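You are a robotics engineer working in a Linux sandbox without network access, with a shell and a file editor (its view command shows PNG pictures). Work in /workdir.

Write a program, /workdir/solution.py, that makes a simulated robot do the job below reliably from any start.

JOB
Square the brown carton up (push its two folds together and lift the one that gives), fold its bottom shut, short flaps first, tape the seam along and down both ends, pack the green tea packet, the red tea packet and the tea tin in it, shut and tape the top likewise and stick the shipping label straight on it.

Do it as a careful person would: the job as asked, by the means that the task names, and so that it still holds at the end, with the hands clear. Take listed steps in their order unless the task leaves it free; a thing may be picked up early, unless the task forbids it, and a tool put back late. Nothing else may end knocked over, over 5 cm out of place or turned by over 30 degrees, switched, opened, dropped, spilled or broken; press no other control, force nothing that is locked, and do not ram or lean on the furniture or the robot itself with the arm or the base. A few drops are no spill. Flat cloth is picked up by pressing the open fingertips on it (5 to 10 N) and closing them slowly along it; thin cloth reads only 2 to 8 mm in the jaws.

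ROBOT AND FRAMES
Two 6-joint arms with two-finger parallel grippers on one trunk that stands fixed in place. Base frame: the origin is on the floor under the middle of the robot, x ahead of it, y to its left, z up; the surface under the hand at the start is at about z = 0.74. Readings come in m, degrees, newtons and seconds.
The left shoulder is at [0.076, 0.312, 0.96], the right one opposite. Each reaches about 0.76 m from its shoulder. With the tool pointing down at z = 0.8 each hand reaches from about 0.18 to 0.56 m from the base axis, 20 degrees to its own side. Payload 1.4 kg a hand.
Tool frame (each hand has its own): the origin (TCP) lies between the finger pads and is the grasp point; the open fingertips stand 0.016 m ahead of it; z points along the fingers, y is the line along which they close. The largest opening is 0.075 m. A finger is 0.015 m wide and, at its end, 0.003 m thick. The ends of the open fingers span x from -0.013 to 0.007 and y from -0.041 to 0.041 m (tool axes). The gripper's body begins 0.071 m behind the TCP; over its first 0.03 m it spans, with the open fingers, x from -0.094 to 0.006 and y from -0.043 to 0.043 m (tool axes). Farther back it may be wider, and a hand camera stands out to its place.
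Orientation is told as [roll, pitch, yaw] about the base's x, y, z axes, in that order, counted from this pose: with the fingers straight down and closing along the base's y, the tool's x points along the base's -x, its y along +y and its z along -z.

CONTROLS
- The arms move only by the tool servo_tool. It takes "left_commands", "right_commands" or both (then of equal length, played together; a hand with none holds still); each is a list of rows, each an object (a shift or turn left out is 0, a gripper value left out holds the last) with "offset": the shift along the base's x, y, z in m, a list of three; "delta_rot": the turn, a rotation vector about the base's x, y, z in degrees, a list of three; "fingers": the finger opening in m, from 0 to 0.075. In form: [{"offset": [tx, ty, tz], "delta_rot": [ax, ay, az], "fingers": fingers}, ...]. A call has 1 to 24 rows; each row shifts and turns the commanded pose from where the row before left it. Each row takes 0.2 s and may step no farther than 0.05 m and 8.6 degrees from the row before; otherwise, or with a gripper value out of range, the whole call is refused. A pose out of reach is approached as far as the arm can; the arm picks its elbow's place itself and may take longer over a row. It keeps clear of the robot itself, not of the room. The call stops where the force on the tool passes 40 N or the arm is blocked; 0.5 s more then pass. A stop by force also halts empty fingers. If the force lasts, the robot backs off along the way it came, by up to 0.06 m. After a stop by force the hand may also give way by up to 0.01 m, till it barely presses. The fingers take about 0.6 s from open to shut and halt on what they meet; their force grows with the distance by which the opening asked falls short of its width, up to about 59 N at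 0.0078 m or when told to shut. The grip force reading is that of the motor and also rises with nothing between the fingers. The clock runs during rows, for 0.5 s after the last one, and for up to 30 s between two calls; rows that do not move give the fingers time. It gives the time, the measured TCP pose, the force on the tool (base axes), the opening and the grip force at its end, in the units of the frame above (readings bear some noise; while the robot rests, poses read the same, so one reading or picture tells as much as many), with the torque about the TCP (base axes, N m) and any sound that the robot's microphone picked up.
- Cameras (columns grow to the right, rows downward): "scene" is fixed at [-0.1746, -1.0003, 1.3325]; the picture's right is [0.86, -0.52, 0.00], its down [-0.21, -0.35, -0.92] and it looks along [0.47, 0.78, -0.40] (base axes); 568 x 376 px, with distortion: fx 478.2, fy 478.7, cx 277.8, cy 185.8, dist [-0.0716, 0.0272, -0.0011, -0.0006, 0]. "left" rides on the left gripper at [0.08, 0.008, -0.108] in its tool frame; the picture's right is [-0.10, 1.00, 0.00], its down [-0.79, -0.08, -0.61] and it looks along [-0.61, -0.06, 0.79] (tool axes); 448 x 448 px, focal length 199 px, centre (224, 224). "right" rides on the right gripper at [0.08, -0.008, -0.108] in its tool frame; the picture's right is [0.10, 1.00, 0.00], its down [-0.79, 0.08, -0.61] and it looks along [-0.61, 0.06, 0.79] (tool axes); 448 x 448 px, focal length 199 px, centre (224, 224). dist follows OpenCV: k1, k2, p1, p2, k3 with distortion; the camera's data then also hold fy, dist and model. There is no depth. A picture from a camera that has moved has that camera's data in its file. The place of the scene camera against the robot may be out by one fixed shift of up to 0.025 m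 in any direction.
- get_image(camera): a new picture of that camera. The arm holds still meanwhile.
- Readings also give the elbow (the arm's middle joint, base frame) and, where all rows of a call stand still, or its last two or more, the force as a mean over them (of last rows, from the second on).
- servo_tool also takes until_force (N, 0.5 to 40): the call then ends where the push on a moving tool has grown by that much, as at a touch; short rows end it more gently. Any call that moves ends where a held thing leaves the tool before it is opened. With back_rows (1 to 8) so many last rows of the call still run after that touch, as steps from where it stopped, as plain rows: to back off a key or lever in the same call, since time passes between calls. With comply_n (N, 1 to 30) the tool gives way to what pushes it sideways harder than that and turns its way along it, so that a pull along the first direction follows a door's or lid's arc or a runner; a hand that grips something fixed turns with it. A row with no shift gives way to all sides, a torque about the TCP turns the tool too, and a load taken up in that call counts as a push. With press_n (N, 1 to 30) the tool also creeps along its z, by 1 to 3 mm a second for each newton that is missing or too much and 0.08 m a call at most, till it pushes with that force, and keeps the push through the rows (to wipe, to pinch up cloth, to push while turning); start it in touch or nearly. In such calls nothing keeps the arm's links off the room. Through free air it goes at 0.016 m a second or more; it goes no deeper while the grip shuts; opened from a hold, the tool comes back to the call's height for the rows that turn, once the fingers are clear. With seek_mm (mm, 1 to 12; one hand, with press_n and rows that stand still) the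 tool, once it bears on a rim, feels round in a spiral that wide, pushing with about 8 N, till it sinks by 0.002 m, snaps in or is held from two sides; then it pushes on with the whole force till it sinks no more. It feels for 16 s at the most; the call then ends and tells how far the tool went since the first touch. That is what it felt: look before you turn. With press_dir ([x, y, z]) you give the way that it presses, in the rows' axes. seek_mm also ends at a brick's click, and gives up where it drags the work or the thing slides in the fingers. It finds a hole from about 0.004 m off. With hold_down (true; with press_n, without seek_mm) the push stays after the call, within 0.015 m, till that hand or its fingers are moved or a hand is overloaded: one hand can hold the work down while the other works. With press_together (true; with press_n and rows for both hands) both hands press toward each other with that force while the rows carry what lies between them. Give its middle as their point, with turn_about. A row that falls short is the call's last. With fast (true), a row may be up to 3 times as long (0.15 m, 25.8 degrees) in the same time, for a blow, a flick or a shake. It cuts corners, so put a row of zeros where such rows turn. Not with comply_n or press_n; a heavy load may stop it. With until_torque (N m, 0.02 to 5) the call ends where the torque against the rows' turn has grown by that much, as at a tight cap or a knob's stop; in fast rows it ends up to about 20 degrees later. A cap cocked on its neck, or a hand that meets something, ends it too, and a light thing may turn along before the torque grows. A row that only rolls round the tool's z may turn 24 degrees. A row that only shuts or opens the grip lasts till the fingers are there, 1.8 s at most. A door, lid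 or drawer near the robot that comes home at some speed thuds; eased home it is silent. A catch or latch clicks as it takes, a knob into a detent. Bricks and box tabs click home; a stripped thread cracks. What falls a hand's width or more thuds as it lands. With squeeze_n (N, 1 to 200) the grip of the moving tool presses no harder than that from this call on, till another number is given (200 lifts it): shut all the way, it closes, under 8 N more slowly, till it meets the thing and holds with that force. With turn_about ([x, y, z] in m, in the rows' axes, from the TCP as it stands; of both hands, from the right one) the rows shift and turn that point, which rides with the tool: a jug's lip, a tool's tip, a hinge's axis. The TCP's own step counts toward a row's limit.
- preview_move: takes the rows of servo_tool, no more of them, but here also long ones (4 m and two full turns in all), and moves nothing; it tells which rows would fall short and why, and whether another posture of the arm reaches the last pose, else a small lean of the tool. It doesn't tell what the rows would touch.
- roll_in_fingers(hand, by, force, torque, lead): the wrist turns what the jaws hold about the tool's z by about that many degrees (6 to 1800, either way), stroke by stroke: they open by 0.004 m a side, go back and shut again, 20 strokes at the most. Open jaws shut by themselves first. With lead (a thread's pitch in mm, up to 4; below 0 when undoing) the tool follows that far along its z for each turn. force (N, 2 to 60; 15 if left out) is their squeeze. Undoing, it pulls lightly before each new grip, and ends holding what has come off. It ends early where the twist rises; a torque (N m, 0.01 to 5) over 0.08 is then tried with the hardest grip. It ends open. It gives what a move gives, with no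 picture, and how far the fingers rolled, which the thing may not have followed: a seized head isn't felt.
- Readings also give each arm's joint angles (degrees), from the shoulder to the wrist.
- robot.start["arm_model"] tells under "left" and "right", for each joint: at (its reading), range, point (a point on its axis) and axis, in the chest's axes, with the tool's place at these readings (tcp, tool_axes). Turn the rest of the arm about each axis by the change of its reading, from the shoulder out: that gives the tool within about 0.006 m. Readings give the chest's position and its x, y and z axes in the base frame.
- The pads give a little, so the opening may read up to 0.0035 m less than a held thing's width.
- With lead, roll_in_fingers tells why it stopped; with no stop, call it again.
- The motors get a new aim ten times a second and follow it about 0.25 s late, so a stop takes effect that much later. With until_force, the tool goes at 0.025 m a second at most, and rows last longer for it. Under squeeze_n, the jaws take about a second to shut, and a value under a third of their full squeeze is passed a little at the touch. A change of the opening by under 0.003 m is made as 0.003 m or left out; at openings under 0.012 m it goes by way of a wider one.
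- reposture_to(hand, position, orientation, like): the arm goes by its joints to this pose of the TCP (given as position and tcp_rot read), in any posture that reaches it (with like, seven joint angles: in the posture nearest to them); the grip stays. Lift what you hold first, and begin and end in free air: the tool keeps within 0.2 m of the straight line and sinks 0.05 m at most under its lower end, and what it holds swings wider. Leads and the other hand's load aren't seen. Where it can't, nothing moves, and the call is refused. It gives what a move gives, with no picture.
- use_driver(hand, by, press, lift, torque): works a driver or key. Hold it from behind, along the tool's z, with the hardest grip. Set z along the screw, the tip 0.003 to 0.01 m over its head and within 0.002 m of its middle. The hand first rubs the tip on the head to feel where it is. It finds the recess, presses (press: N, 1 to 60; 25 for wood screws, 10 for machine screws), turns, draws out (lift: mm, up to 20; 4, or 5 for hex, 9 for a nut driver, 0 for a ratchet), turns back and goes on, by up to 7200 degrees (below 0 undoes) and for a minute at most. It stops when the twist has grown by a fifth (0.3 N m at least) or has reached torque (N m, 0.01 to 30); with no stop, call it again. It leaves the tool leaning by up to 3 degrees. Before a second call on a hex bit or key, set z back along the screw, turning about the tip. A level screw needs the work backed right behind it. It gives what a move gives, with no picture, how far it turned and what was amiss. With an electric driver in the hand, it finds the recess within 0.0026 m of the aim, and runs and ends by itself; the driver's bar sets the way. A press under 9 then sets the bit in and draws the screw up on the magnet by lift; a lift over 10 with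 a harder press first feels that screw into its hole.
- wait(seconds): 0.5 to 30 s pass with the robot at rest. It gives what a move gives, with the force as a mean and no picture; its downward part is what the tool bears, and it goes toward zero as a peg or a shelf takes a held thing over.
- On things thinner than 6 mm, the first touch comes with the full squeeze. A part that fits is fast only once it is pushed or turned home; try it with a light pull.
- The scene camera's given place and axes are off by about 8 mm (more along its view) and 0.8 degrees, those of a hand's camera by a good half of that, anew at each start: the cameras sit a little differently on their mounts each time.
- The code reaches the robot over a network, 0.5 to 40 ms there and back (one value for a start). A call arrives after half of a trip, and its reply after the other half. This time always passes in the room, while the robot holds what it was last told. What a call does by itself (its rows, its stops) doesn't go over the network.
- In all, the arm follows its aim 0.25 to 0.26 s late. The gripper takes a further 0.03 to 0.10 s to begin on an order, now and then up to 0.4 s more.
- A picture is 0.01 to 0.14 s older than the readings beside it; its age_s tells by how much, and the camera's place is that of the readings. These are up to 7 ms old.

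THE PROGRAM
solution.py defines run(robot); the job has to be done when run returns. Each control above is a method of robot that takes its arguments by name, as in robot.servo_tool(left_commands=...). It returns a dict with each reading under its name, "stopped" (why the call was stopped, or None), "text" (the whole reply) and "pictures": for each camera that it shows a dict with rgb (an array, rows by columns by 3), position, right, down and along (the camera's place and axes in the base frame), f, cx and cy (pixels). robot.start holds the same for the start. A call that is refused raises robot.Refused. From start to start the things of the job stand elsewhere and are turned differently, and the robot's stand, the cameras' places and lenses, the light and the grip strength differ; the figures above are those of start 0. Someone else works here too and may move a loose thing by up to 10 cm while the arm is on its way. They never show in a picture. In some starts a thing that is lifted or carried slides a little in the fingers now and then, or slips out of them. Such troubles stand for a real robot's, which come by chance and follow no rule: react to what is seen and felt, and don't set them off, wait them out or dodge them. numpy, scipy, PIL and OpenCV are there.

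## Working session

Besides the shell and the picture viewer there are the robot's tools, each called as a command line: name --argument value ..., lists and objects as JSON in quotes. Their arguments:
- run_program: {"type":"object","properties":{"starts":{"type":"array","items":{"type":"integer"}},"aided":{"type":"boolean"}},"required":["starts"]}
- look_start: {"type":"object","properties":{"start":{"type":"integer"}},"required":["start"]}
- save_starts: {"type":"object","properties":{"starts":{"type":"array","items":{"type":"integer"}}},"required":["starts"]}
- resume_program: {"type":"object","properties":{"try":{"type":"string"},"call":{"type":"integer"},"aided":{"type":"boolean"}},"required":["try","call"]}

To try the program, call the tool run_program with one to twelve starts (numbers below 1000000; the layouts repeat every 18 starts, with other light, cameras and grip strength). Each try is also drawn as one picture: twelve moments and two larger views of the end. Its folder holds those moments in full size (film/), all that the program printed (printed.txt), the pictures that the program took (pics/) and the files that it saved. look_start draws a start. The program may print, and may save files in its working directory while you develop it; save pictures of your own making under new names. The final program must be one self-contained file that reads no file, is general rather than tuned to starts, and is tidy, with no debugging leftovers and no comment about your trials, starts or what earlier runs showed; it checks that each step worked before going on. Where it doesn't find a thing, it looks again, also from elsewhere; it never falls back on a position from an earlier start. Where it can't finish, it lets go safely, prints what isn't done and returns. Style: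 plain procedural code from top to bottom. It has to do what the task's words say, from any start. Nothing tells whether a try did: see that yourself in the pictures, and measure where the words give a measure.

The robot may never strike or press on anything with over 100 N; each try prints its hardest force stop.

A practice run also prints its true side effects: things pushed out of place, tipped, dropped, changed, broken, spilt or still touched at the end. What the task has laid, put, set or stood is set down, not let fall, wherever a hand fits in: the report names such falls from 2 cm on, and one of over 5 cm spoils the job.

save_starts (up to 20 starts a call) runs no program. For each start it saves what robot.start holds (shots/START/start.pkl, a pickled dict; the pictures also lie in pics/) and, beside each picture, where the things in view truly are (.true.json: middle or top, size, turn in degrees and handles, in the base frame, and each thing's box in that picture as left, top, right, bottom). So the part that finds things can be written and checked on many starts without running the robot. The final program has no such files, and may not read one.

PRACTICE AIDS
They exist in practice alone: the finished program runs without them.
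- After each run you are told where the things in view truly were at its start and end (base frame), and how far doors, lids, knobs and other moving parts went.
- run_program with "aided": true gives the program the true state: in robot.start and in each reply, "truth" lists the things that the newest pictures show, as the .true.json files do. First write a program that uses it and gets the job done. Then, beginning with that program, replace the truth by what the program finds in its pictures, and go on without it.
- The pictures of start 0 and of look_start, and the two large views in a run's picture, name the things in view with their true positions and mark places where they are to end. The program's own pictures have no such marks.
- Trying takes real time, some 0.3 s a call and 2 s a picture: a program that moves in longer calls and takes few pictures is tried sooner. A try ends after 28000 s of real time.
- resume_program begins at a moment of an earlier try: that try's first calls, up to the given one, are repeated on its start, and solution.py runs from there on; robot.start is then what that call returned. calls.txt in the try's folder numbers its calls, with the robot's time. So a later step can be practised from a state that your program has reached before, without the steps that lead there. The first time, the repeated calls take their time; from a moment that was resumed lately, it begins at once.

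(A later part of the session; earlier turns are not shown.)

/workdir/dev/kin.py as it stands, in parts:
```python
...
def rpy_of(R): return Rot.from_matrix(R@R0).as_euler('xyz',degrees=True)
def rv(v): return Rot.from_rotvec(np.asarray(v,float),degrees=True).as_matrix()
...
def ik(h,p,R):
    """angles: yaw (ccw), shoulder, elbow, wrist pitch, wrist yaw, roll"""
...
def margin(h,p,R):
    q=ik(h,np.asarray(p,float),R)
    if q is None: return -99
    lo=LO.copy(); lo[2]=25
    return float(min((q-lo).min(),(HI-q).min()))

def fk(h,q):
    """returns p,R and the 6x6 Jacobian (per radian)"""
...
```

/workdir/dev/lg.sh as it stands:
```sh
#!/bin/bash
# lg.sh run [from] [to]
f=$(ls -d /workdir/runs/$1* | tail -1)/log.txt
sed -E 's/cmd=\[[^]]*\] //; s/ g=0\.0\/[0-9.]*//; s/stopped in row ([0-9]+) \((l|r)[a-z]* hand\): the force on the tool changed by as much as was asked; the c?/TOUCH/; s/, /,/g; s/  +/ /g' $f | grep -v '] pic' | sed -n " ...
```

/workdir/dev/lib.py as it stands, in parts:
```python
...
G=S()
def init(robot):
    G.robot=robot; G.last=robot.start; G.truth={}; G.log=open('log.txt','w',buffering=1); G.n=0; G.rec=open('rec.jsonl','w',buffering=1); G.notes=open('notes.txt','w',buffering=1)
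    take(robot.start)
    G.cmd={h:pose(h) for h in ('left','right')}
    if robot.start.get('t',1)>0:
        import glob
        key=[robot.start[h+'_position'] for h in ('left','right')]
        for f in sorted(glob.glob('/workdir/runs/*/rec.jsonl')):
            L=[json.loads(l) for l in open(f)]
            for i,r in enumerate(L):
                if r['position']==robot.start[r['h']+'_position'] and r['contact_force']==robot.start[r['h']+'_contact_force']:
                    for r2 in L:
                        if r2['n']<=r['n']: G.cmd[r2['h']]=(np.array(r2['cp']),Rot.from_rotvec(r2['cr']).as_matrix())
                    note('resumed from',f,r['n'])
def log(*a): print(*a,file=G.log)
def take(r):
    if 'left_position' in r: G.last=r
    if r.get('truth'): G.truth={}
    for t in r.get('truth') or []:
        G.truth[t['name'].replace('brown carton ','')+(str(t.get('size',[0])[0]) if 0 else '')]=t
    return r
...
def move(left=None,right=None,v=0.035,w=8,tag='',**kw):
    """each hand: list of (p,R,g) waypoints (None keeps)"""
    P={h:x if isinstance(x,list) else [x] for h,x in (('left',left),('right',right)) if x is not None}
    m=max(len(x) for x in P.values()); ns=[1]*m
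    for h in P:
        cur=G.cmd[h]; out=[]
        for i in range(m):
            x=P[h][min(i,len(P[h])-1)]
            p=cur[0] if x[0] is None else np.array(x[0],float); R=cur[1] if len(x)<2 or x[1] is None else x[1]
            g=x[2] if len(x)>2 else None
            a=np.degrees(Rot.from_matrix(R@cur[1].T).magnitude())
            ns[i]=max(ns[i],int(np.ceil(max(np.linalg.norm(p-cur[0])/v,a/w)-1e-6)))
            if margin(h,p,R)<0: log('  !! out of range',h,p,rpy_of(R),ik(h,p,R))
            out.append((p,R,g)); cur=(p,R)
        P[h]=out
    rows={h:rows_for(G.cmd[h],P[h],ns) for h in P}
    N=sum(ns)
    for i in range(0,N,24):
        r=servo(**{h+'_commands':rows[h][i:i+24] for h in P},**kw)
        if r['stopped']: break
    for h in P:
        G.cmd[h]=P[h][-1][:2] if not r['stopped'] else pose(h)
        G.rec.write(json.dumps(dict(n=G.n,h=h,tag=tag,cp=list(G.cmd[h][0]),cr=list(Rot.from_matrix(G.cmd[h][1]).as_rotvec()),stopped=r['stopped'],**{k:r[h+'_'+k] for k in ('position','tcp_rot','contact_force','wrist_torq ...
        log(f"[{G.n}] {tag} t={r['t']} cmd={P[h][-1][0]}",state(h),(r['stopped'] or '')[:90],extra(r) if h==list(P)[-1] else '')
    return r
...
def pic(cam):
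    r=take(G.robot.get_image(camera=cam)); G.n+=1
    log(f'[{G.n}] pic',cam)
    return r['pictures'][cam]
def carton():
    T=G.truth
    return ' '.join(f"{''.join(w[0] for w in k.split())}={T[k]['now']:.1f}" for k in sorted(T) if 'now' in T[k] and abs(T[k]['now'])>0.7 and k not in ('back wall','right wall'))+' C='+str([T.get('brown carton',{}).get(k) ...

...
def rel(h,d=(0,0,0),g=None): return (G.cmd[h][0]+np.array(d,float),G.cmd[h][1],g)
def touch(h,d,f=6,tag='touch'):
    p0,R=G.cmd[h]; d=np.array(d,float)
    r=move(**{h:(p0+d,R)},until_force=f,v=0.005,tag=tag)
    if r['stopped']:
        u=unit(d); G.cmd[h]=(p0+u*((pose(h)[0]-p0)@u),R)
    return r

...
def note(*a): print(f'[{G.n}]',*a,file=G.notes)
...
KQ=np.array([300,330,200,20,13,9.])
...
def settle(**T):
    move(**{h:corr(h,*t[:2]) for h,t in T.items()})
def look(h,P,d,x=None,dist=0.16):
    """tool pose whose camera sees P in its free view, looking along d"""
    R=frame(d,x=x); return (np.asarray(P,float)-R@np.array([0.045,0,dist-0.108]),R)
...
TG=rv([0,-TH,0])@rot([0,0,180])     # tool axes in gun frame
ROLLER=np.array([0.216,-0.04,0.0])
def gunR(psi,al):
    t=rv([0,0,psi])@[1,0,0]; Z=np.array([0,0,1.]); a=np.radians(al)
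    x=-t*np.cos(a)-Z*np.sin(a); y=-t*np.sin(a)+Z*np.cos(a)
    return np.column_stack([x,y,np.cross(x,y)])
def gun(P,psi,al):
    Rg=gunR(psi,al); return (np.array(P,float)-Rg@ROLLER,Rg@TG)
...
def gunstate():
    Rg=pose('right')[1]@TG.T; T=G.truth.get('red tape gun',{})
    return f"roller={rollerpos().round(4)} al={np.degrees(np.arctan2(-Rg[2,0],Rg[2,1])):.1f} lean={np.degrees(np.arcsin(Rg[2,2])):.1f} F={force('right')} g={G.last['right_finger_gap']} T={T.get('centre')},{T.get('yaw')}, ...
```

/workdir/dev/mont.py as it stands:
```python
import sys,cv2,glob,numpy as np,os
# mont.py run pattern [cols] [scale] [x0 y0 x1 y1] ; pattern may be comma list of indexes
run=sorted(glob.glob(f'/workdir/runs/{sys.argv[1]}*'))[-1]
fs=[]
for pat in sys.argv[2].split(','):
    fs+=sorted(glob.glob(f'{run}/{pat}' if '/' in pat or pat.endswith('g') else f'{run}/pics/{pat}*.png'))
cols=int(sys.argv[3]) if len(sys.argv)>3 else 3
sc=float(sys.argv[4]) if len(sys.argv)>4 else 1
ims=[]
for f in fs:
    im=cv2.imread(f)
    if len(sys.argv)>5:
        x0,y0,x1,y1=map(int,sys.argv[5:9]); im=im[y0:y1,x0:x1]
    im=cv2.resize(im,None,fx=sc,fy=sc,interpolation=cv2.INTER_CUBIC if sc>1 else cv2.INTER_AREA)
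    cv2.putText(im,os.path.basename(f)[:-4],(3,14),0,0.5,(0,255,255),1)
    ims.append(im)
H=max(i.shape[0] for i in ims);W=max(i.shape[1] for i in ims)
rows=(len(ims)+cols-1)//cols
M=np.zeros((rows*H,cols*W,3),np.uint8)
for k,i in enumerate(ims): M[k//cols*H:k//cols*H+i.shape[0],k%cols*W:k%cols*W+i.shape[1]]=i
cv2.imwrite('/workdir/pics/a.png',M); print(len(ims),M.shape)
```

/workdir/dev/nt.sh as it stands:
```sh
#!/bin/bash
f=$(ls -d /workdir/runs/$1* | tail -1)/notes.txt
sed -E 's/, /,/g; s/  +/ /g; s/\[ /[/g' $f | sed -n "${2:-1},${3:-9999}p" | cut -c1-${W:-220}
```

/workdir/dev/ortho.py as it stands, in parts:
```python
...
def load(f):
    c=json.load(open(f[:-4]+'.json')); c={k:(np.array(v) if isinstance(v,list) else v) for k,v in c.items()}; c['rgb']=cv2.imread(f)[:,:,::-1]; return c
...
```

run_program --starts '[0]' --aided true

```text
start 0: the program ran to its end; ended at 16 s after 17 calls; force stops 0; side effects: order gun is still touched; picture: runs/013_start0/film.png
truly, at the start (base frame, m): brown carton middle [0.43, -0.141, 0.742], turned -91.0 degrees; tea packet middle [0.379, 0.246, 0.768], turned -91.0 degrees; brown carton inside top [0.385, -0.141, 0.818], turned -91.0 degrees; tea packet middle [0.376, 0.084, 0.768], turned -91.0 degrees; tea tin middle [0.378, 0.165, 0.768], turned -91.0 degrees; shipping label middle [0.548, 0.162, 0.823], turned -91.0 degrees; brown carton left bottom flap middle [0.345, -0.11, 0.748], turned to 0.0 degrees (shut 90.0, open 0.0); brown carton front bottom flap middle [0.341, -0.14, 0.742], turned to 0.0 degrees (shut 90.0, open 0.0); brown carton left wall middle [0.43, -0.111, 0.748], turned to 2.0 degrees (shut 90.0, open 0.0); brown carton back bottom flap middle [0.339, -0.29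, 0.751], turned to 0.0 degrees (shut 90.0, open 0.0); brown carton left top flap middle [0.515, -0.112, 0.748], turned to 0.0 degrees (shut 90.0, open 0.0); brown carton back wall middle [0.427, -0.291, 0.751], turned to 178.0 degrees (shut 90.0, open 0.0); brown carton right bottom flap middle [0.342, -0.32, 0.744], turned to -0.0 degrees (shut 90.0, open 0.0); brown carton front top flap middle [0.519, -0.143, 0.742], turned to 0.0 degrees (shut 90.0, open 0.0); brown carton right wall middle [0.427, -0.321, 0.744], turned to 2.0 degrees (shut 90.0, open 0.0); brown carton back top flap middle [0.516, -0.292, 0.751], turned to 0.0 degrees (shut 90.0, open 0.0)
truly, at the end (base frame, m): brown carton middle [0.43, -0.141, 0.745], turned -91.0 degrees; tea packet middle [0.379, 0.246, 0.768], turned -91.0 degrees; brown carton inside top [0.385, -0.143, 0.822], turned -91.0 degrees; tea packet middle [0.376, 0.084, 0.768], turned -91.0 degrees; tea tin middle [0.378, 0.165, 0.768], turned -91.0 degrees; shipping label middle [0.548, 0.162, 0.823], turned -91.0 degrees; red tape gun middle [0.357, -0.301, 0.818], turned 98.0 degrees; brown carton right bottom flap middle [0.342, -0.32, 0.742], turned to -0.1 degrees (shut 90.0, open 0.0); brown carton right wall middle [0.427, -0.322, 0.742], turned to 2.0 degrees (shut 90.0, open 0.0); brown carton back bottom flap middle [0.339, -0.29, 0.749], turned to 0.6 degrees (shut 90.0, open 0.0); brown carton back wall middle [0.427, -0.291, 0.749], turned to 178.0 degrees (shut 90.0, open 0.0); brown carton right top flap middle [0.512, -0.323, 0.742], turned to 0.0 degrees (shut 90.0, open 0.0); brown carton back top flap middle [0.516, -0.293, 0.749], turned to 0.0 degrees (shut 90.0, open 0.0); parts board middle [0.501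, -0.509, 0.744], turned -81.0 degrees; brown carton front bottom flap middle [0.341, -0.14, 0.745], turned to 0.1 degrees (shut 90.0, open 0.0); brown carton left bottom flap middle [0.345, -0.11, 0.753], turned to 0.0 degrees (shut 90.0, open 0.0)
truly, parts that move: brown carton left bottom flap turns from 90 (shut) to 0 (open) degrees: 0 at the start, 0 to 0 on the way, 0 at the end; brown carton front bottom flap turns from 90 (shut) to 0 (open) degrees: 0 at the start, 0 to 0.1 on the way, 0.1 at the end; brown carton left wall turns from 90 (shut) to 0 (open) degrees: 2 at the start, 2 to 2 on the way, 2 at the end; brown carton back bottom flap turns from 90 (shut) to 0 (open) degrees: 0 at the start, 0 to 0.6 on the way, 0.6 at the end; brown carton left top flap turns from 90 (shut) to 0 (open) degrees: 0 at the start, 0 to 0 on the way, 0 at the end; brown carton back wall turns from 90 (shut) to 0 (open) degrees: 178 at the start, 178 to 178 on the way, 178 at the end; brown carton right bottom flap turns from 90 (shut) to 0 (open) degrees: -0 at the start, -0.1 to -0 on the way, -0.1 at the end; brown carton front top flap turns from 90 (shut) to 0 (open) degrees: 0 at the start, 0 to 0 on the way, 0 at the end
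{'name': 'red tape gun', 'centre': [0.357, -0.301, 0.818], 'size': [0.307, 0.125, 0.058], 'yaw': 97.0, 'tilt': 35, 'foot_top_z': [0.714, 0.921], 'handles': [[0.383, -0.384, 0.856]]}
```

```bash
cd /workdir; dev/nt.sh 013; dev/lg.sh 013 | cut -c1-170; python3 dev/mont.py 013 '0[01][1-9]_*,0[12]0_*' 4 0.7
```

```text
[9] roller=[0.6454 -0.467 0.7752] al=-179.8 lean=88.8 F=[-0.5 1.4 3. ] g=0.0218 T=[0.495,-0.498,0.777],24.0,1
[11] roller=[0.6409 -0.4712 0.8758] al=113.0 lean=87.8 F=[0.8 0.6 -5.9] g=0.0218 T=[0.489,-0.5,0.88],25.0,4
[13] [-38. 55. 31. 111. 104. 40.]
[13] [10. -25. 128. 6. 98. -35.]
[13] [39. -9. 161. -48. 64. -51.]
[15] roller=[0.3966 -0.1637 0.74 ] al=128.6 lean=43.7 F=[-0.4 -2.4 8. ] g=0.0211 T=[0.357,-0.301,0.818],97.0,35
[2] t=6.0 r p=[0.4293,-0.5297,0.9007] r=[-0.4,20.9,-148.6] F=[3.5,-3.6,-0.1] g=0.0751/0.1 C=[[0.43,-0.141,0.742],-91.0,0]
[5] t=7.4 r p=[0.429,-0.528,0.7765] r=[-0.9,21.2,-149.7] F=[-0.7,0.1,0.4] g=0.0751/0.2 C=[[0.43,-0.141,0.742],-91.0,0]
[6] t=8.1 r p=[0.4348,-0.5339,0.7742] r=[0.6,21.7,-149.8] F=[-3.2,2.1,2.0] g=0.0751/0.1 C=[[0.43,-0.141,0.742],-91.0,0]
[8] t=9.3 r p=[0.4375,-0.5379,0.7743] r=[1.3,22.0,-150.2] F=[-0.5,0.2,2.6] g=0.0218/59.5 C=[[0.43,-0.141,0.742],-91.0,0]
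[9] t=10.0 r p=[0.4375,-0.5379,0.7743] r=[1.3,22.0,-150.2] F=[-0.5,1.4,3.0] g=0.0218/59.1 C=[[0.43,-0.141,0.742],-91.0,0]
[11] t=11.7 r p=[0.4325,-0.5404,0.8827] r=[0.9,20.0,-150.8] F=[0.8,0.6,-5.9] g=0.0218/58.5 C=[[0.43,-0.141,0.742],-91.0,0]
 !! out of range right [ 0.4 -0.48 0.98] [ -0. 22. -80.] [-38.1887 55.1565 30.6691 110.9335 104.4623 39.6698]
[15] t=16.0 r p=[0.3763,-0.3561,0.8441] r=[27.9,-15.4,-73.8] F=[-0.4,-2.4,8.0] g=0.0211/59.9 lw=2.0 C=[[0.43,-0.141,0.745],-91.0,2]
8 (628, 1592, 3)
```

View /workdir/pics/a.png

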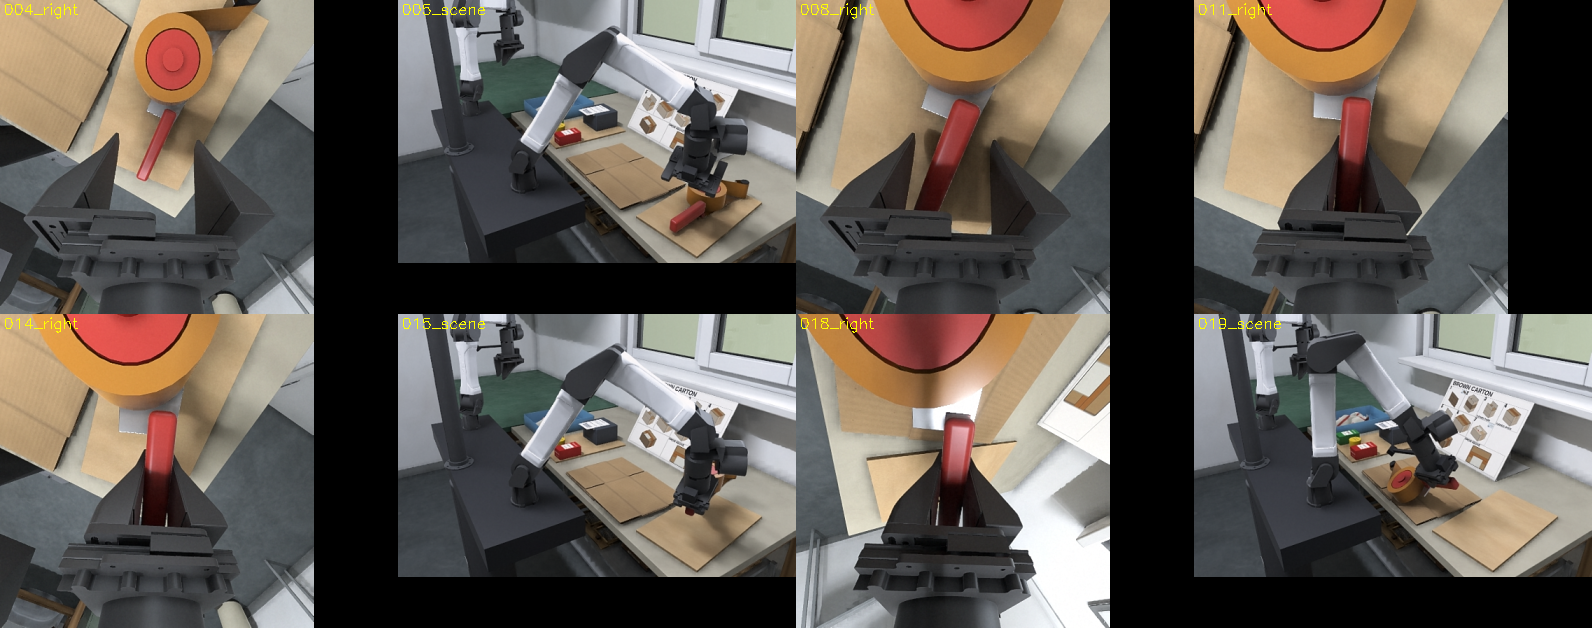

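```bash
cd /workdir; python3 - <<'E'
import pickle
for s in range(18):
    d=pickle.load(open(f'shots/{s}/start.pkl','rb')); print(s,d['chest position'],d['left_position'],d['right_position'],d['right_tcp_rot'],d['left_tcp_rot'])
s=open('dev/lib.py').read()
a=s.index("    if robot.start.get('t',1)>0:"); b=s.index("def log(")
s=s[:a]+'''    if robot.start.get('t',1)>0:
        import glob
        for f in sorted(glob.glob('/workdir/runs/*/rec.jsonl')):
            for l in open(f):
                r=json.loads(l)
                if r.get('t')==robot.start['t'] and np.allclose(r['position'],robot.start[r['h']+'_position'],atol=3e-4):
                    for h in r['cmd']: G.cmd[h]=(np.array(r['cmd'][h][0]),np.array(r['cmd'][h][1]))
                    G.resumed=f
        note('resumed',getattr(G,'resumed',None))
'''+s[b:]
s=s.replace("""        G.rec.write(json.dumps(dict(n=G.n,h=h,""","""    for h in P:
        G.rec.write(json.dumps(dict(t=r['t'],cmd={k:[x.tolist() for x in G.cmd[k]] for k in G.cmd},n=G.n,h=h,""")
s=s.replace("if margin(h,p,R)<0: log('  !! out of range',h,p,rpy_of(R),ik(h,p,R))","if margin(h,p,R)<0: note('  !! out of range',h,p,rpy_of(R),ik(h,p,R)); raise RuntimeError('range')")
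s+='''
def jpath(h,*T,start=None):
    """waypoints along straight lines in joint space"""
    q0=ik(h,*(start or G.cmd[h])); out=[]
    for t in T:
        q1=ik(h,np.array(t[0],float),t[1]); n=max(1,int(np.ceil(np.abs(q1-q0).max()/7)))
        out+=[fk(h,q0+(q1-q0)*(k+1)/n)[:2]+((t[2],) if len(t)>2 else ()) for k in range(n)]
        q0=q1
    return out
'''
open('dev/lib.py','w').write(s)
E
cat > solution.py <<'E'
import sys; sys.path.insert(0,'/workdir/dev')
from lib import *
def run(robot):
    init(robot)
    P=np.array([0.48,-0.32,0.80]); t=rv([0,0,120])@[1,0,0]
    move(right=jpath('right',gun(P+[0,0,0.1],120,60),gun(P,120,35))); note(gunstate())
    settle(right=gun(P,120,35)); note(gunstate()); pic('right'); pic('scene')
    l=look('left',[0.46,-0.26,0.76],[0.55,-0.65,-0.5],x=[0,0,-1],dist=0.33); note(ik('left',*l))
    move(left=jpath('left',l)); pic('left')
    touch('right',[0,0,-0.06],5); note('touch',gunstate()); pic('left')
    move(right=rel('right',[0,0,-0.008])); note(gunstate())
    for k in range(5):
        move(right=rel('right',t*0.025),v=0.008); note(gunstate(),carton())
    pic('left'); pic('scene')
    move(right=rel('right',[0,0,0.03]),v=0.008); note('lift',gunstate(),carton())
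    pic('left'); pic('scene')
E
cat runs/013_start0/calls.txt | tr '\n' ';'
```

```text
0 [0.0, -0.0002, 0.9599] [0.2457, 0.4744, 1.0207] [0.3158, -0.112, 0.9648] [0.1, -0.4, 0.6] [0.5, 0.0, 0.6]
1 [0.0001, 0.0002, 0.9602] [0.3209, 0.0907, 0.9649] [0.2897, -0.1666, 1.0115] [0.5, -0.2, 0.6] [-0.7, 0.0, -0.6]
2 [0.0001, -0.0, 0.9601] [0.3329, 0.2142, 0.9997] [0.3239, -0.0805, 0.965] [0.5, 0.0, 0.5] [-0.1, -0.4, -0.4]
3 [-0.0001, -0.0, 0.96] [0.3124, 0.1186, 0.9652] [0.3444, -0.1941, 0.9647] [0.4, -0.3, 0.5] [-0.6, -0.2, -0.5]
4 [0.0001, 0.0001, 0.9601] [0.2944, 0.4025, 0.9622] [0.315, -0.2394, 0.9882] [0.4, -0.3, 0.4] [0.4, 0.8, 0.7]
5 [-0.0001, -0.0, 0.9599] [0.3023, 0.1419, 0.9646] [0.3089, -0.1282, 0.9885] [0.5, -0.2, 0.6] [-0.5, -0.2, -0.6]
6 [-0.0001, -0.0001, 0.9599] [0.2931, 0.4043, 0.9887] [0.3021, -0.2546, 0.9644] [0.4, -0.2, 0.4] [0.3, 0.7, 0.7]
7 [0.0001, 0.0001, 0.9598] [0.3086, 0.1278, 0.9648] [0.3184, -0.101, 0.9649] [0.5, -0.2, 0.4] [-0.6, -0.1, -0.4]
8 [-0.0, -0.0001, 0.96] [0.3037, 0.1392, 1.013] [0.2663, -0.0704, 1.0167] [0.0, -0.6, 0.5] [-0.6, -0.2, -0.6]
9 [-0.0002, -0.0, 0.96] [0.2785, 0.4341, 0.9646] [0.3275, -0.2214, 0.9972] [0.5, -0.3, 0.5] [0.1, 0.7, 0.6]
10 [0.0002, 0.0, 0.9601] [0.3082, 0.1296, 0.9649] [0.3109, -0.1281, 0.9652] [0.0, -0.7, 0.6] [-0.6, -0.2, -0.4]
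11 [-0.0, -0.0001, 0.9601] [0.2567, 0.4605, 1.007] [0.252, -0.1043, 1.0152] [0.5, 0.0, 0.7] [0.3, 0.3, 0.5]
12 [-0.0, -0.0001, 0.96] [0.2659, 0.0618, 0.965] [0.3415, -0.1983, 0.9648] [0.6, -0.2, 0.5] [-0.8, -0.1, -0.7]
13 [0.0, 0.0, 0.9601] [0.3208, 0.0925, 0.9651] [0.3351, -0.2088, 0.9646] [0.6, -0.2, 0.4] [-0.6, -0.2, -0.5]
14 [0.0001, -0.0, 0.9599] [0.2609, 0.4572, 1.0131] [0.3457, -0.1916, 0.9647] [0.5, -0.2, 0.5] [0.4, 0.2, 0.5]
15 [0.0002, -0.0001, 0.9601] [0.3165, 0.105, 0.9651] [0.2599, -0.0871, 1.0071] [0.2, -0.4, 0.5] [-0.7, 0.0, -0.5]
16 [0.0001, -0.0, 0.96] [0.3297, 0.2209, 0.9642] [0.2617, -0.0766, 0.9875] [0.5, 0.0, 0.6] [0.2, -0.5, -0.4]
17 [-0.0, 0.0002, 0.9601] [0.3531, 0.1807, 0.9647] [0.2677, -0.0631, 0.9646] [0.0, -0.6, 0.5] [0.3, -0.5, -0.7]
1 5.3 s servo_tool;2 6.0 s servo_tool;3 6.1 s get_image;4 6.1 s get_image;5 7.4 s servo_tool;6 8.1 s servo_tool;7 8.1 s get_image;8 9.3 s servo_tool;9 10.0 s servo_tool;10 10.0 s get_image;11 11.7 s servo_tool;12 11.7 s get_image;13 11.8 s get_image;14 13.5 s servo_tool;15 16.0 s servo_tool;16 16.0 s get_image;17 16.0 s get_image;
```

resume_program --try "013_start0" --call 11 --aided true

```text
start 0: the program crashed; ended at 31 s after 9 calls; force stops 0; side effects: order gun is still touched; picture: runs/014_start0/film.png
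truly, at the start (base frame, m): brown carton middle [0.43, -0.141, 0.742], turned -91.0 degrees; tea packet middle [0.379, 0.246, 0.768], turned -91.0 degrees; brown carton inside top [0.385, -0.141, 0.818], turned -91.0 degrees; tea packet middle [0.376, 0.084, 0.768], turned -91.0 degrees; tea tin middle [0.378, 0.165, 0.768], turned -91.0 degrees; shipping label middle [0.548, 0.162, 0.823], turned -91.0 degrees; brown carton left bottom flap middle [0.345, -0.11, 0.748], turned to 0.0 degrees (shut 90.0, open 0.0); brown carton front bottom flap middle [0.341, -0.14, 0.742], turned to 0.0 degrees (shut 90.0, open 0.0); brown carton left wall middle [0.43, -0.111, 0.748], turned to 2.0 degrees (shut 90.0, open 0.0); brown carton back bottom flap middle [0.339, -0.29, 0.751], turned to 0.0 degrees (shut 90.0, open 0.0); brown carton left top flap middle [0.515, -0.112, 0.748], turned to 0.0 degrees (shut 90.0, open 0.0); brown carton back wall middle [0.427, -0.291, 0.751], turned to 178.0 degrees (shut 90.0, open 0.0); brown carton right bottom flap middle [0.342, -0.32, 0.744], turned to -0.0 degrees (shut 90.0, open 0.0); brown carton front top flap middle [0.519, -0.143, 0.742], turned to 0.0 degrees (shut 90.0, open 0.0); brown carton right wall middle [0.427, -0.321, 0.744], turned to 2.0 degrees (shut 90.0, open 0.0); brown carton back top flap middle [0.516, -0.292, 0.751], turned to 0.0 degrees (shut 90.0, open 0.0)
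truly, at the end (base frame, m): brown carton middle [0.43, -0.141, 0.742], turned -91.0 degrees; tea packet middle [0.379, 0.246, 0.768], turned -91.0 degrees; brown carton inside top [0.385, -0.141, 0.818], turned -91.0 degrees; tea packet middle [0.376, 0.084, 0.768], turned -91.0 degrees; tea tin middle [0.378, 0.165, 0.768], turned -91.0 degrees; shipping label middle [0.548, 0.162, 0.823], turned -91.0 degrees; red tape gun middle [0.43, -0.262, 0.909], turned -64.0 degrees; brown carton left wall middle [0.43, -0.111, 0.748], turned to 2.0 degrees (shut 90.0, open 0.0); brown carton left bottom flap middle [0.345, -0.11, 0.748], turned to 0.0 degrees (shut 90.0, open 0.0); brown carton front bottom flap middle [0.341, -0.14, 0.742], turned to 0.0 degrees (shut 90.0, open 0.0); brown carton left top flap middle [0.515, -0.112, 0.748], turned to 0.0 degrees (shut 90.0, open 0.0); brown carton back wall middle [0.427, -0.291, 0.751], turned to 178.0 degrees (shut 90.0, open 0.0); brown carton front top flap middle [0.519, -0.143, 0.742], turned to 0.0 degrees (shut 90.0, open 0.0); brown carton back bottom flap middle [0.339, -0.29, 0.751], turned to 0.0 degrees (shut 90.0, open 0.0); brown carton right wall middle [0.427, -0.321, 0.744], turned to 2.0 degrees (shut 90.0, open 0.0); brown carton right bottom flap middle [0.342, -0.32, 0.744], turned to -0.0 degrees (shut 90.0, open 0.0)
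truly, parts that move: brown carton left bottom flap turns from 90 (shut) to 0 (open) degrees: 0 at the start, 0 to 0 on the way, 0 at the end; brown carton front bottom flap turns from 90 (shut) to 0 (open) degrees: 0 at the start, 0 to 0 on the way, 0 at the end; brown carton left wall turns from 90 (shut) to 0 (open) degrees: 2 at the start, 2 to 2 on the way, 2 at the end; brown carton back bottom flap turns from 90 (shut) to 0 (open) degrees: 0 at the start, 0 to 0 on the way, 0 at the end; brown carton left top flap turns from 90 (shut) to 0 (open) degrees: 0 at the start, 0 to 0 on the way, 0 at the end; brown carton back wall turns from 90 (shut) to 0 (open) degrees: 178 at the start, 178 to 178 on the way, 178 at the end; brown carton right bottom flap turns from 90 (shut) to 0 (open) degrees: -0 at the start, -0 to -0 on the way, -0 at the end; brown carton front top flap turns from 90 (shut) to 0 (open) degrees: 0 at the start, 0 to 0 on the way, 0 at the end
Traceback (most recent call last):
  File "solution.py", line 10, in run
    touch('right',[0,0,-0.06],5); note('touch',gunstate()); pic('left')
    ~~~~~^^^^^^^^^^^^^^^^^^^^^^^
  File "/workdir/dev/lib.py", line 86, in touch
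    r=move(**{h:(p0+d,R)},until_force=f,v=0.005,tag=tag)
  File "/workdir/dev/lib.py", line 56, in move
    if margin(h,p,R)<0: note('  !! out of range',h,p,rpy_of(R),ik(h,p,R)); raise RuntimeError('range')
                                                                           ^^^^^^^^^^^^^^^^^^^^^^^^^^^
RuntimeError: range
```

```bash
cd /workdir; dev/nt.sh 014; python3 dev/mont.py 014 '0??_left,0[123]?_scene' 4 0.7
```

```text
[0] resumed None
[3] roller=[0.4573 -0.3163 0.783 ] al=37.7 lean=6.1 F=[-0.3 0.1 -0.5] g=0.0218 T=[0.429,-0.236,0.904],-64.0,84
[4] roller=[0.4731 -0.3263 0.7945] al=35.1 lean=1.5 F=[0.1 0.3 -0.6] g=0.0218 T=[0.435,-0.243,0.912],-60.0,89
[6] [-57.8636 22.666 112.7809 -14.7731 96.9787 -4.122 ]
[9] !! out of range right [0.4049 -0.1926 0.9064] [-82.3654 -32.0997 98.3349] [31.4095 19.8417 168.1028 -91.1136 71.125 -55.451 ]
2 (314, 1592, 3)
```

View /workdir/pics/a.png

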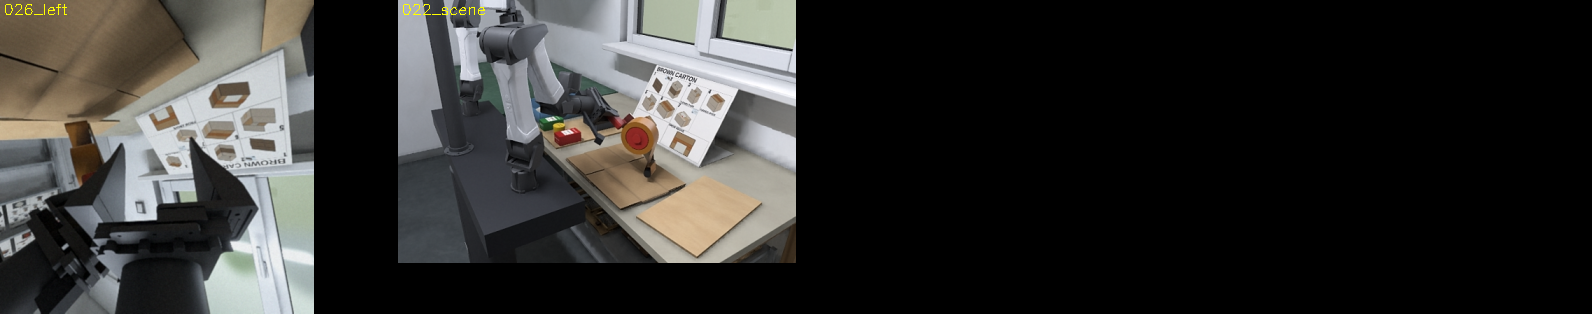

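```bash
cd /workdir; cat > solution.py <<'E'
import sys; sys.path.insert(0,'/workdir/dev')
from lib import *
def run(robot):
    init(robot)
    psi=100; P=np.array([0.51,-0.33,0.79]); t=rv([0,0,psi])@[1,0,0]
    move(right=jpath('right',gun(P,psi,40)))
    settle(right=gun(P,psi,40)); note(gunstate())
    l=look('left',[0.48,-0.27,0.76],[0.55,-0.65,-0.6],x=[-1,-0.5,0],dist=0.30); note(ik('left',*l))
    touch('right',[0,0,-0.045],5); note('touch',gunstate()); pic('scene')
    move(right=rel('right',[0,0,-0.008])); note(gunstate())
    for k in range(5):
        move(right=rel('right',t*0.025),v=0.008); note(gunstate(),carton())
        if k==2: pic('scene')
    pic('scene')
    move(right=rel('right',[0,0,0.03]),v=0.008); note('lift',gunstate(),carton())
    pic('scene')
E
cd dev; python3 -c "
from lib import *
for z in (0.79,0.745): print(ik('right',*gun([0.51,-0.33,z],100,40)),ik('right',*gun([0.49,-0.2,z],100,40)))"
```

```text
[ 30.2963   9.8505 136.983  -39.4698  53.7887 -41.6512] [ 48.6645  21.6586 118.503  -26.3122  36.5503 -32.5651]
[ 30.2963  18.8442 140.0616 -51.542   53.7887 -41.6512] [ 48.6645  28.3643 121.453  -35.9678  36.5503 -32.5651]
```

resume_program --try "014_start0" --call 15 --aided true

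```text
start 0: the program ran to its end; ended at 37 s after 14 calls; force stops 0; side effects: order gun is still touched; picture: runs/015_start0/film.png
truly, at the start (base frame, m): brown carton middle [0.43, -0.141, 0.742], turned -91.0 degrees; tea packet middle [0.379, 0.246, 0.768], turned -91.0 degrees; brown carton inside top [0.385, -0.141, 0.818], turned -91.0 degrees; tea packet middle [0.376, 0.084, 0.768], turned -91.0 degrees; tea tin middle [0.378, 0.165, 0.768], turned -91.0 degrees; shipping label middle [0.548, 0.162, 0.823], turned -91.0 degrees; brown carton left bottom flap middle [0.345, -0.11, 0.748], turned to 0.0 degrees (shut 90.0, open 0.0); brown carton front bottom flap middle [0.341, -0.14, 0.742], turned to 0.0 degrees (shut 90.0, open 0.0); brown carton left wall middle [0.43, -0.111, 0.748], turned to 2.0 degrees (shut 90.0, open 0.0); brown carton back bottom flap middle [0.339, -0.29, 0.751], turned to 0.0 degrees (shut 90.0, open 0.0); brown carton left top flap middle [0.515, -0.112, 0.748], turned to 0.0 degrees (shut 90.0, open 0.0); brown carton back wall middle [0.427, -0.291, 0.751], turned to 178.0 degrees (shut 90.0, open 0.0); brown carton right bottom flap middle [0.342, -0.32, 0.744], turned to -0.0 degrees (shut 90.0, open 0.0); brown carton front top flap middle [0.519, -0.143, 0.742], turned to 0.0 degrees (shut 90.0, open 0.0); brown carton right wall middle [0.427, -0.321, 0.744], turned to 2.0 degrees (shut 90.0, open 0.0); brown carton back top flap middle [0.516, -0.292, 0.751], turned to 0.0 degrees (shut 90.0, open 0.0)
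truly, at the end (base frame, m): brown carton middle [0.43, -0.141, 0.742], turned -91.0 degrees; tea packet middle [0.379, 0.246, 0.768], turned -91.0 degrees; brown carton inside top [0.385, -0.14, 0.818], turned -91.0 degrees; tea packet middle [0.376, 0.084, 0.768], turned -91.0 degrees; tea tin middle [0.378, 0.165, 0.768], turned -91.0 degrees; shipping label middle [0.548, 0.162, 0.823], turned -91.0 degrees; red tape gun middle [0.484, -0.129, 0.906], turned -72.0 degrees; brown carton left wall middle [0.43, -0.111, 0.748], turned to 2.0 degrees (shut 90.0, open 0.0); brown carton left top flap middle [0.515, -0.112, 0.748], turned to 0.0 degrees (shut 90.0, open 0.0); brown carton front top flap middle [0.519, -0.143, 0.742], turned to 0.0 degrees (shut 90.0, open 0.0); brown carton left bottom flap middle [0.345, -0.11, 0.748], turned to 0.0 degrees (shut 90.0, open 0.0); brown carton front bottom flap middle [0.341, -0.14, 0.742], turned to -0.0 degrees (shut 90.0, open 0.0); brown carton back wall middle [0.427, -0.291, 0.751], turned to 178.0 degrees (shut 90.0, open 0.0); brown carton back top flap middle [0.516, -0.292, 0.751], turned to 0.5 degrees (shut 90.0, open 0.0); label feeder middle [0.574, 0.162, 0.785], turned -91.0 degrees; parts board middle [0.478, 0.163, 0.744], turned -91.0 degrees
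truly, parts that move: brown carton left bottom flap turns from 90 (shut) to 0 (open) degrees: 0 at the start, 0 to 0 on the way, 0 at the end; brown carton front bottom flap turns from 90 (shut) to 0 (open) degrees: 0 at the start, 0 to 0 on the way, -0 at the end; brown carton left wall turns from 90 (shut) to 0 (open) degrees: 2 at the start, 2 to 2 on the way, 2 at the end; brown carton back bottom flap turns from 90 (shut) to 0 (open) degrees: 0 at the start, 0 to 0 on the way, 0 at the end; brown carton left top flap turns from 90 (shut) to 0 (open) degrees: 0 at the start, 0 to 0 on the way, 0 at the end; brown carton back wall turns from 90 (shut) to 0 (open) degrees: 178 at the start, 178 to 178 on the way, 178 at the end; brown carton right bottom flap turns from 90 (shut) to 0 (open) degrees: -0 at the start, -0 to -0 on the way, -0 at the end; brown carton front top flap turns from 90 (shut) to 0 (open) degrees: 0 at the start, 0 to 0 on the way, 0 at the end
```

```bash
cd /workdir; dev/nt.sh 015; python3 dev/mont.py 015 '0[234]?_scene' 2 2.5 230 150 480 320
```

```text
[0] resumed None
[2] roller=[0.5129 -0.331 0.7929] al=39.7 lean=-0.8 F=[-0.7 -0.8 -6.1] g=0.0218 T=[0.509,-0.25,0.918],-69.0,96
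[2] [-44.2542 33.8645 109.2563 -17.8248 85.4987 -78.844 ]
[3] touch roller=[0.5054 -0.3369 0.7702] al=38.8 lean=0.8 F=[0.2 0.5 -4.4] g=0.0218 T=[0.506,-0.255,0.895],-72.0,94
[5] roller=[0.5055 -0.341 0.7691] al=37.9 lean=1.1 F=[0.6 -0.3 4.6] g=0.0218 T=[0.507,-0.256,0.894],-72.0,94
[6] roller=[0.5023 -0.318 0.7696] al=37.2 lean=1.1 F=[-2.2 -2.8 0.2] g=0.0218 T=[0.503,-0.235,0.893],-72.0,94 lw=2.0 C=[[0.43,-0.141,0.745],-91.0,2]
[7] roller=[0.4967 -0.2925 0.7705] al=37.4 lean=1.1 F=[-2.2 -2.5 0.8] g=0.0218 T=[0.498,-0.21,0.894],-72.0,94 lw=2.0 C=[[0.43,-0.141,0.745],-91.0,2]
[8] roller=[0.4929 -0.2695 0.7709] al=37.2 lean=1.3 F=[-1.5 -3.1 1.9] g=0.0218 T=[0.494,-0.187,0.895],-72.0,94 lw=2.0 C=[[0.43,-0.141,0.745],-91.0,2]
[10] roller=[0.4897 -0.2447 0.771 ] al=37.0 lean=1.2 F=[-1.9 -4.3 1.6] g=0.0218 T=[0.491,-0.162,0.895],-72.0,94 lw=2.0 C=[[0.43,-0.141,0.742],-91.0,0]
[11] roller=[0.4841 -0.22 0.7709] al=37.0 lean=1.2 F=[-1.6 -3.7 1.1] g=0.0218 T=[0.486,-0.137,0.895],-72.0,94 lw=2.0 C=[[0.43,-0.141,0.742],-91.0,0]
[13] lift roller=[0.4816 -0.2051 0.7802] al=40.5 lean=1.6 F=[0.5 0.2 -6.1] g=0.0218 T=[0.484,-0.129,0.907],-72.0,93 lw=2.0 C=[[0.43,-0.141,0.742],-91.0,0]
4 (850, 1250, 3)
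```

View /workdir/pics/a.png

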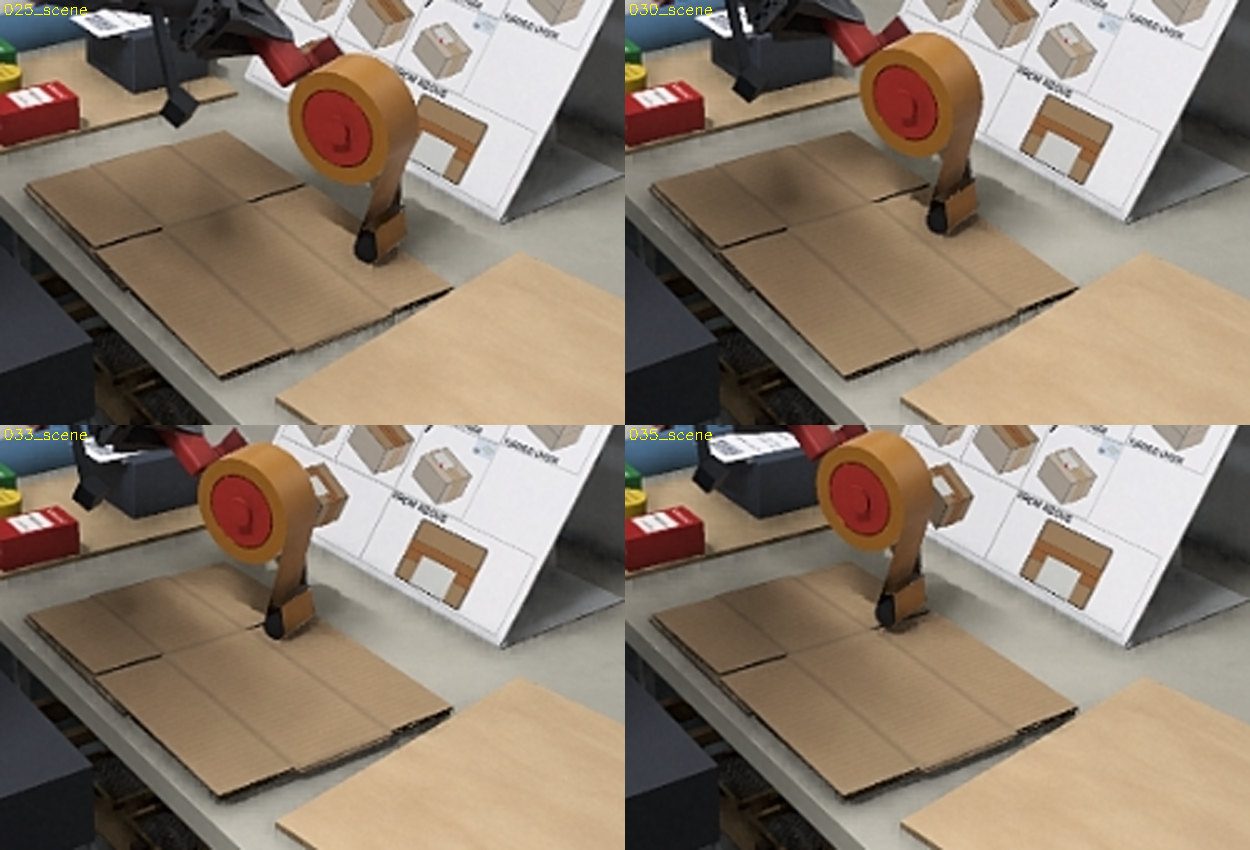

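```bash
cd /workdir; cat >> dev/lib.py <<'E'
def loadedat(h,p,R,F,P):
    q=ik(h,p,R); J=fk(h,q)[2]; F=np.asarray(F,float)
    dq=J.T@np.r_[F,np.cross(P-p,F)]/KQ
    return fk(h,q+np.degrees(dq))[:2]
def gunF(P,psi,al,F=(0,0,0),lean=0):
    Rg=rv(lean*(rv([0,0,psi])@[1,0,0]))@gunR(psi,al); P=np.array(P,float)
    return loadedat('right',P-Rg@ROLLER,Rg@TG,F,P)
E
sed -i 's/r.get(.t.)==robot.start\[.t.\]/abs(r.get("t",-9)-robot.start["t"])<0.25/' dev/lib.py
cat > solution.py <<'E'
import sys; sys.path.insert(0,'/workdir/dev')
from lib import *
def run(robot):
    init(robot)
    psi=100; P=np.array([0.47,-0.34,0.79]); t=rv([0,0,psi])@[1,0,0]
    move(right=jpath('right',gunF(P,psi,70,lean=3))); note(gunstate())
    P[2]=0.768
    for F in (2,5,10,15,20,25):
        move(right=gunF(P,psi,70,[0,0,-F],3),v=0.008); note(F,gunstate())
        P=P+t*0.03
        r=move(right=gunF(P,psi,70,[0,0,-F],3),v=0.008); note(F,gunstate(),carton()); pic('scene')
    print(r['text'])
E
grep -n "abs(r.get" dev/lib.py; head -c 600 runs/015_start0/rec.jsonl; cat runs/015_start0/calls.txt | tr '\n' ';'
```

```text
15:                if abs(r.get("t",-9)-robot.start["t"])<0.25 and np.allclose(r['position'],robot.start[r['h']+'_position'],atol=3e-4):
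{"t": 25.5, "cmd": {"left": [[0.2457, 0.4744, 1.0206], [[-0.999945169365512, -0.010471385382793987, -9.138239582172724e-05], [-0.010471784116245792, 0.9999070945174658, 0.008726057016895676], [6.776263578034403e-21, 0.008726535498373935, -0.9999619230641712]]], "right": [[0.4857319560251083, -0.19236908340751396, 0.9594839014170518], [[-0.2455794213969179, -0.11161889704894967, 0.9629288497121327], [-0.7645232851139655, 0.633022221559489, -0.12160186483125696], [-0.5959822936169371, -0.7660444431189779, -0.24079247675463136]]]}, "n": 1, "h": "right", "tag": "", "cp": [0.4857319560251083, -0.191 5.3 s servo_tool;2 6.0 s servo_tool;3 6.1 s get_image;4 6.1 s get_image;5 7.4 s servo_tool;6 8.1 s servo_tool;7 8.1 s get_image;8 9.3 s servo_tool;9 10.0 s servo_tool;10 10.0 s get_image;11 11.7 s servo_tool;12 17.0 s servo_tool;13 22.4 s servo_tool;14 23.5 s servo_tool;15 24.2 s servo_tool;16 25.5 s servo_tool;17 26.2 s servo_tool;18 28.1 s servo_tool;19 28.1 s get_image;20 28.9 s servo_tool;21 30.2 s servo_tool;22 31.5 s servo_tool;23 32.8 s servo_tool;24 32.8 s get_image;25 34.1 s servo_tool;26 35.5 s servo_tool;27 35.5 s get_image;28 36.8 s servo_tool;29 36.8 s get_image;
```

resume_program --try "014_start0" --call 15 --aided true

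```text
start 0: the program ran to its end; ended at 41 s after 19 calls; force stops 0; side effects: order gun is still touched; picture: runs/016_start0/film.png
truly, at the start (base frame, m): brown carton middle [0.43, -0.141, 0.742], turned -91.0 degrees; tea packet middle [0.379, 0.246, 0.768], turned -91.0 degrees; brown carton inside top [0.385, -0.141, 0.818], turned -91.0 degrees; tea packet middle [0.376, 0.084, 0.768], turned -91.0 degrees; tea tin middle [0.378, 0.165, 0.768], turned -91.0 degrees; shipping label middle [0.548, 0.162, 0.823], turned -91.0 degrees; brown carton left bottom flap middle [0.345, -0.11, 0.748], turned to 0.0 degrees (shut 90.0, open 0.0); brown carton front bottom flap middle [0.341, -0.14, 0.742], turned to 0.0 degrees (shut 90.0, open 0.0); brown carton left wall middle [0.43, -0.111, 0.748], turned to 2.0 degrees (shut 90.0, open 0.0); brown carton back bottom flap middle [0.339, -0.29, 0.751], turned to 0.0 degrees (shut 90.0, open 0.0); brown carton left top flap middle [0.515, -0.112, 0.748], turned to 0.0 degrees (shut 90.0, open 0.0); brown carton back wall middle [0.427, -0.291, 0.751], turned to 178.0 degrees (shut 90.0, open 0.0); brown carton right bottom flap middle [0.342, -0.32, 0.744], turned to -0.0 degrees (shut 90.0, open 0.0); brown carton front top flap middle [0.519, -0.143, 0.742], turned to 0.0 degrees (shut 90.0, open 0.0); brown carton right wall middle [0.427, -0.321, 0.744], turned to 2.0 degrees (shut 90.0, open 0.0); brown carton back top flap middle [0.516, -0.292, 0.751], turned to 0.0 degrees (shut 90.0, open 0.0)
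truly, at the end (base frame, m): brown carton middle [0.43, -0.141, 0.742], turned -91.0 degrees; tea packet middle [0.379, 0.246, 0.768], turned -91.0 degrees; brown carton inside top [0.385, -0.14, 0.818], turned -91.0 degrees; tea packet middle [0.376, 0.084, 0.768], turned -91.0 degrees; tea tin middle [0.378, 0.165, 0.768], turned -91.0 degrees; shipping label middle [0.548, 0.162, 0.823], turned -91.0 degrees; red tape gun middle [0.441, -0.159, 0.913], turned -107.0 degrees; brown carton left wall middle [0.43, -0.111, 0.748], turned to 2.0 degrees (shut 90.0, open 0.0); brown carton left top flap middle [0.515, -0.112, 0.748], turned to 0.0 degrees (shut 90.0, open 0.0); brown carton front top flap middle [0.519, -0.143, 0.742], turned to 0.1 degrees (shut 90.0, open 0.0); brown carton left bottom flap middle [0.345, -0.11, 0.748], turned to 0.0 degrees (shut 90.0, open 0.0); brown carton front bottom flap middle [0.341, -0.14, 0.742], turned to 0.0 degrees (shut 90.0, open 0.0); brown carton back wall middle [0.427, -0.291, 0.751], turned to 178.0 degrees (shut 90.0, open 0.0); brown carton back top flap middle [0.516, -0.292, 0.751], turned to 0.0 degrees (shut 90.0, open 0.0); brown carton back bottom flap middle [0.339, -0.29, 0.751], turned to 0.0 degrees (shut 90.0, open 0.0); brown carton right wall middle [0.427, -0.321, 0.744], turned to 2.0 degrees (shut 90.0, open 0.0)
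truly, parts that move: brown carton left bottom flap turns from 90 (shut) to 0 (open) degrees: 0 at the start, 0 to 0 on the way, 0 at the end; brown carton front bottom flap turns from 90 (shut) to 0 (open) degrees: 0 at the start, 0 to 0 on the way, 0 at the end; brown carton left wall turns from 90 (shut) to 0 (open) degrees: 2 at the start, 2 to 2 on the way, 2 at the end; brown carton back bottom flap turns from 90 (shut) to 0 (open) degrees: 0 at the start, 0 to 0 on the way, 0 at the end; brown carton left top flap turns from 90 (shut) to 0 (open) degrees: 0 at the start, 0 to 0 on the way, 0 at the end; brown carton back wall turns from 90 (shut) to 0 (open) degrees: 178 at the start, 178 to 178 on the way, 178 at the end; brown carton right bottom flap turns from 90 (shut) to 0 (open) degrees: -0 at the start, -0 to -0 on the way, 0 at the end; brown carton front top flap turns from 90 (shut) to 0 (open) degrees: 0 at the start, 0 to 0.1 on the way, 0.1 at the end
t: 40.9
left_position: [0.2457, 0.4743, 1.0206]
left_tcp_rot: [0.5, 0.0, 0.6]
left_contact_force: [0.5, 1.0, 0.0]
left_wrist_torque: [-0.03, 0.01, -0.02]
left_finger_gap: 0.0751
left_gripper_force: 0.0
left_joint angles: [-37.0, 3.9, 0.0, 91.3, 84.5, 90.4, -36.4]
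left_elbow: [0.09, 0.3231, 1.2229]
right_position: [0.4405, -0.1192, 0.9724]
right_tcp_rot: [-32.7, -54.4, 40.4]
right_contact_force: [-0.1, -2.9, 16.0]
right_wrist_torque: [-0.51, 0.15, 0.1]
right_finger_gap: 0.0218
right_gripper_force: 58.8
right_joint angles: [37.0, 0.8, 0.0, 124.4, -0.9, 119.9, -2.3]
right_elbow: [0.0792, -0.2861, 1.2239]
right joints allow a turn about the tool's z of: [120.0, -120.0]
chest position: [-0.0002, -0.0001, 0.9599]
chest axes: [[1.0, 0.0, 0.0002], [0.0, 1.0, -0.0001], [-0.0002, 0.0001, 1.0]]
```

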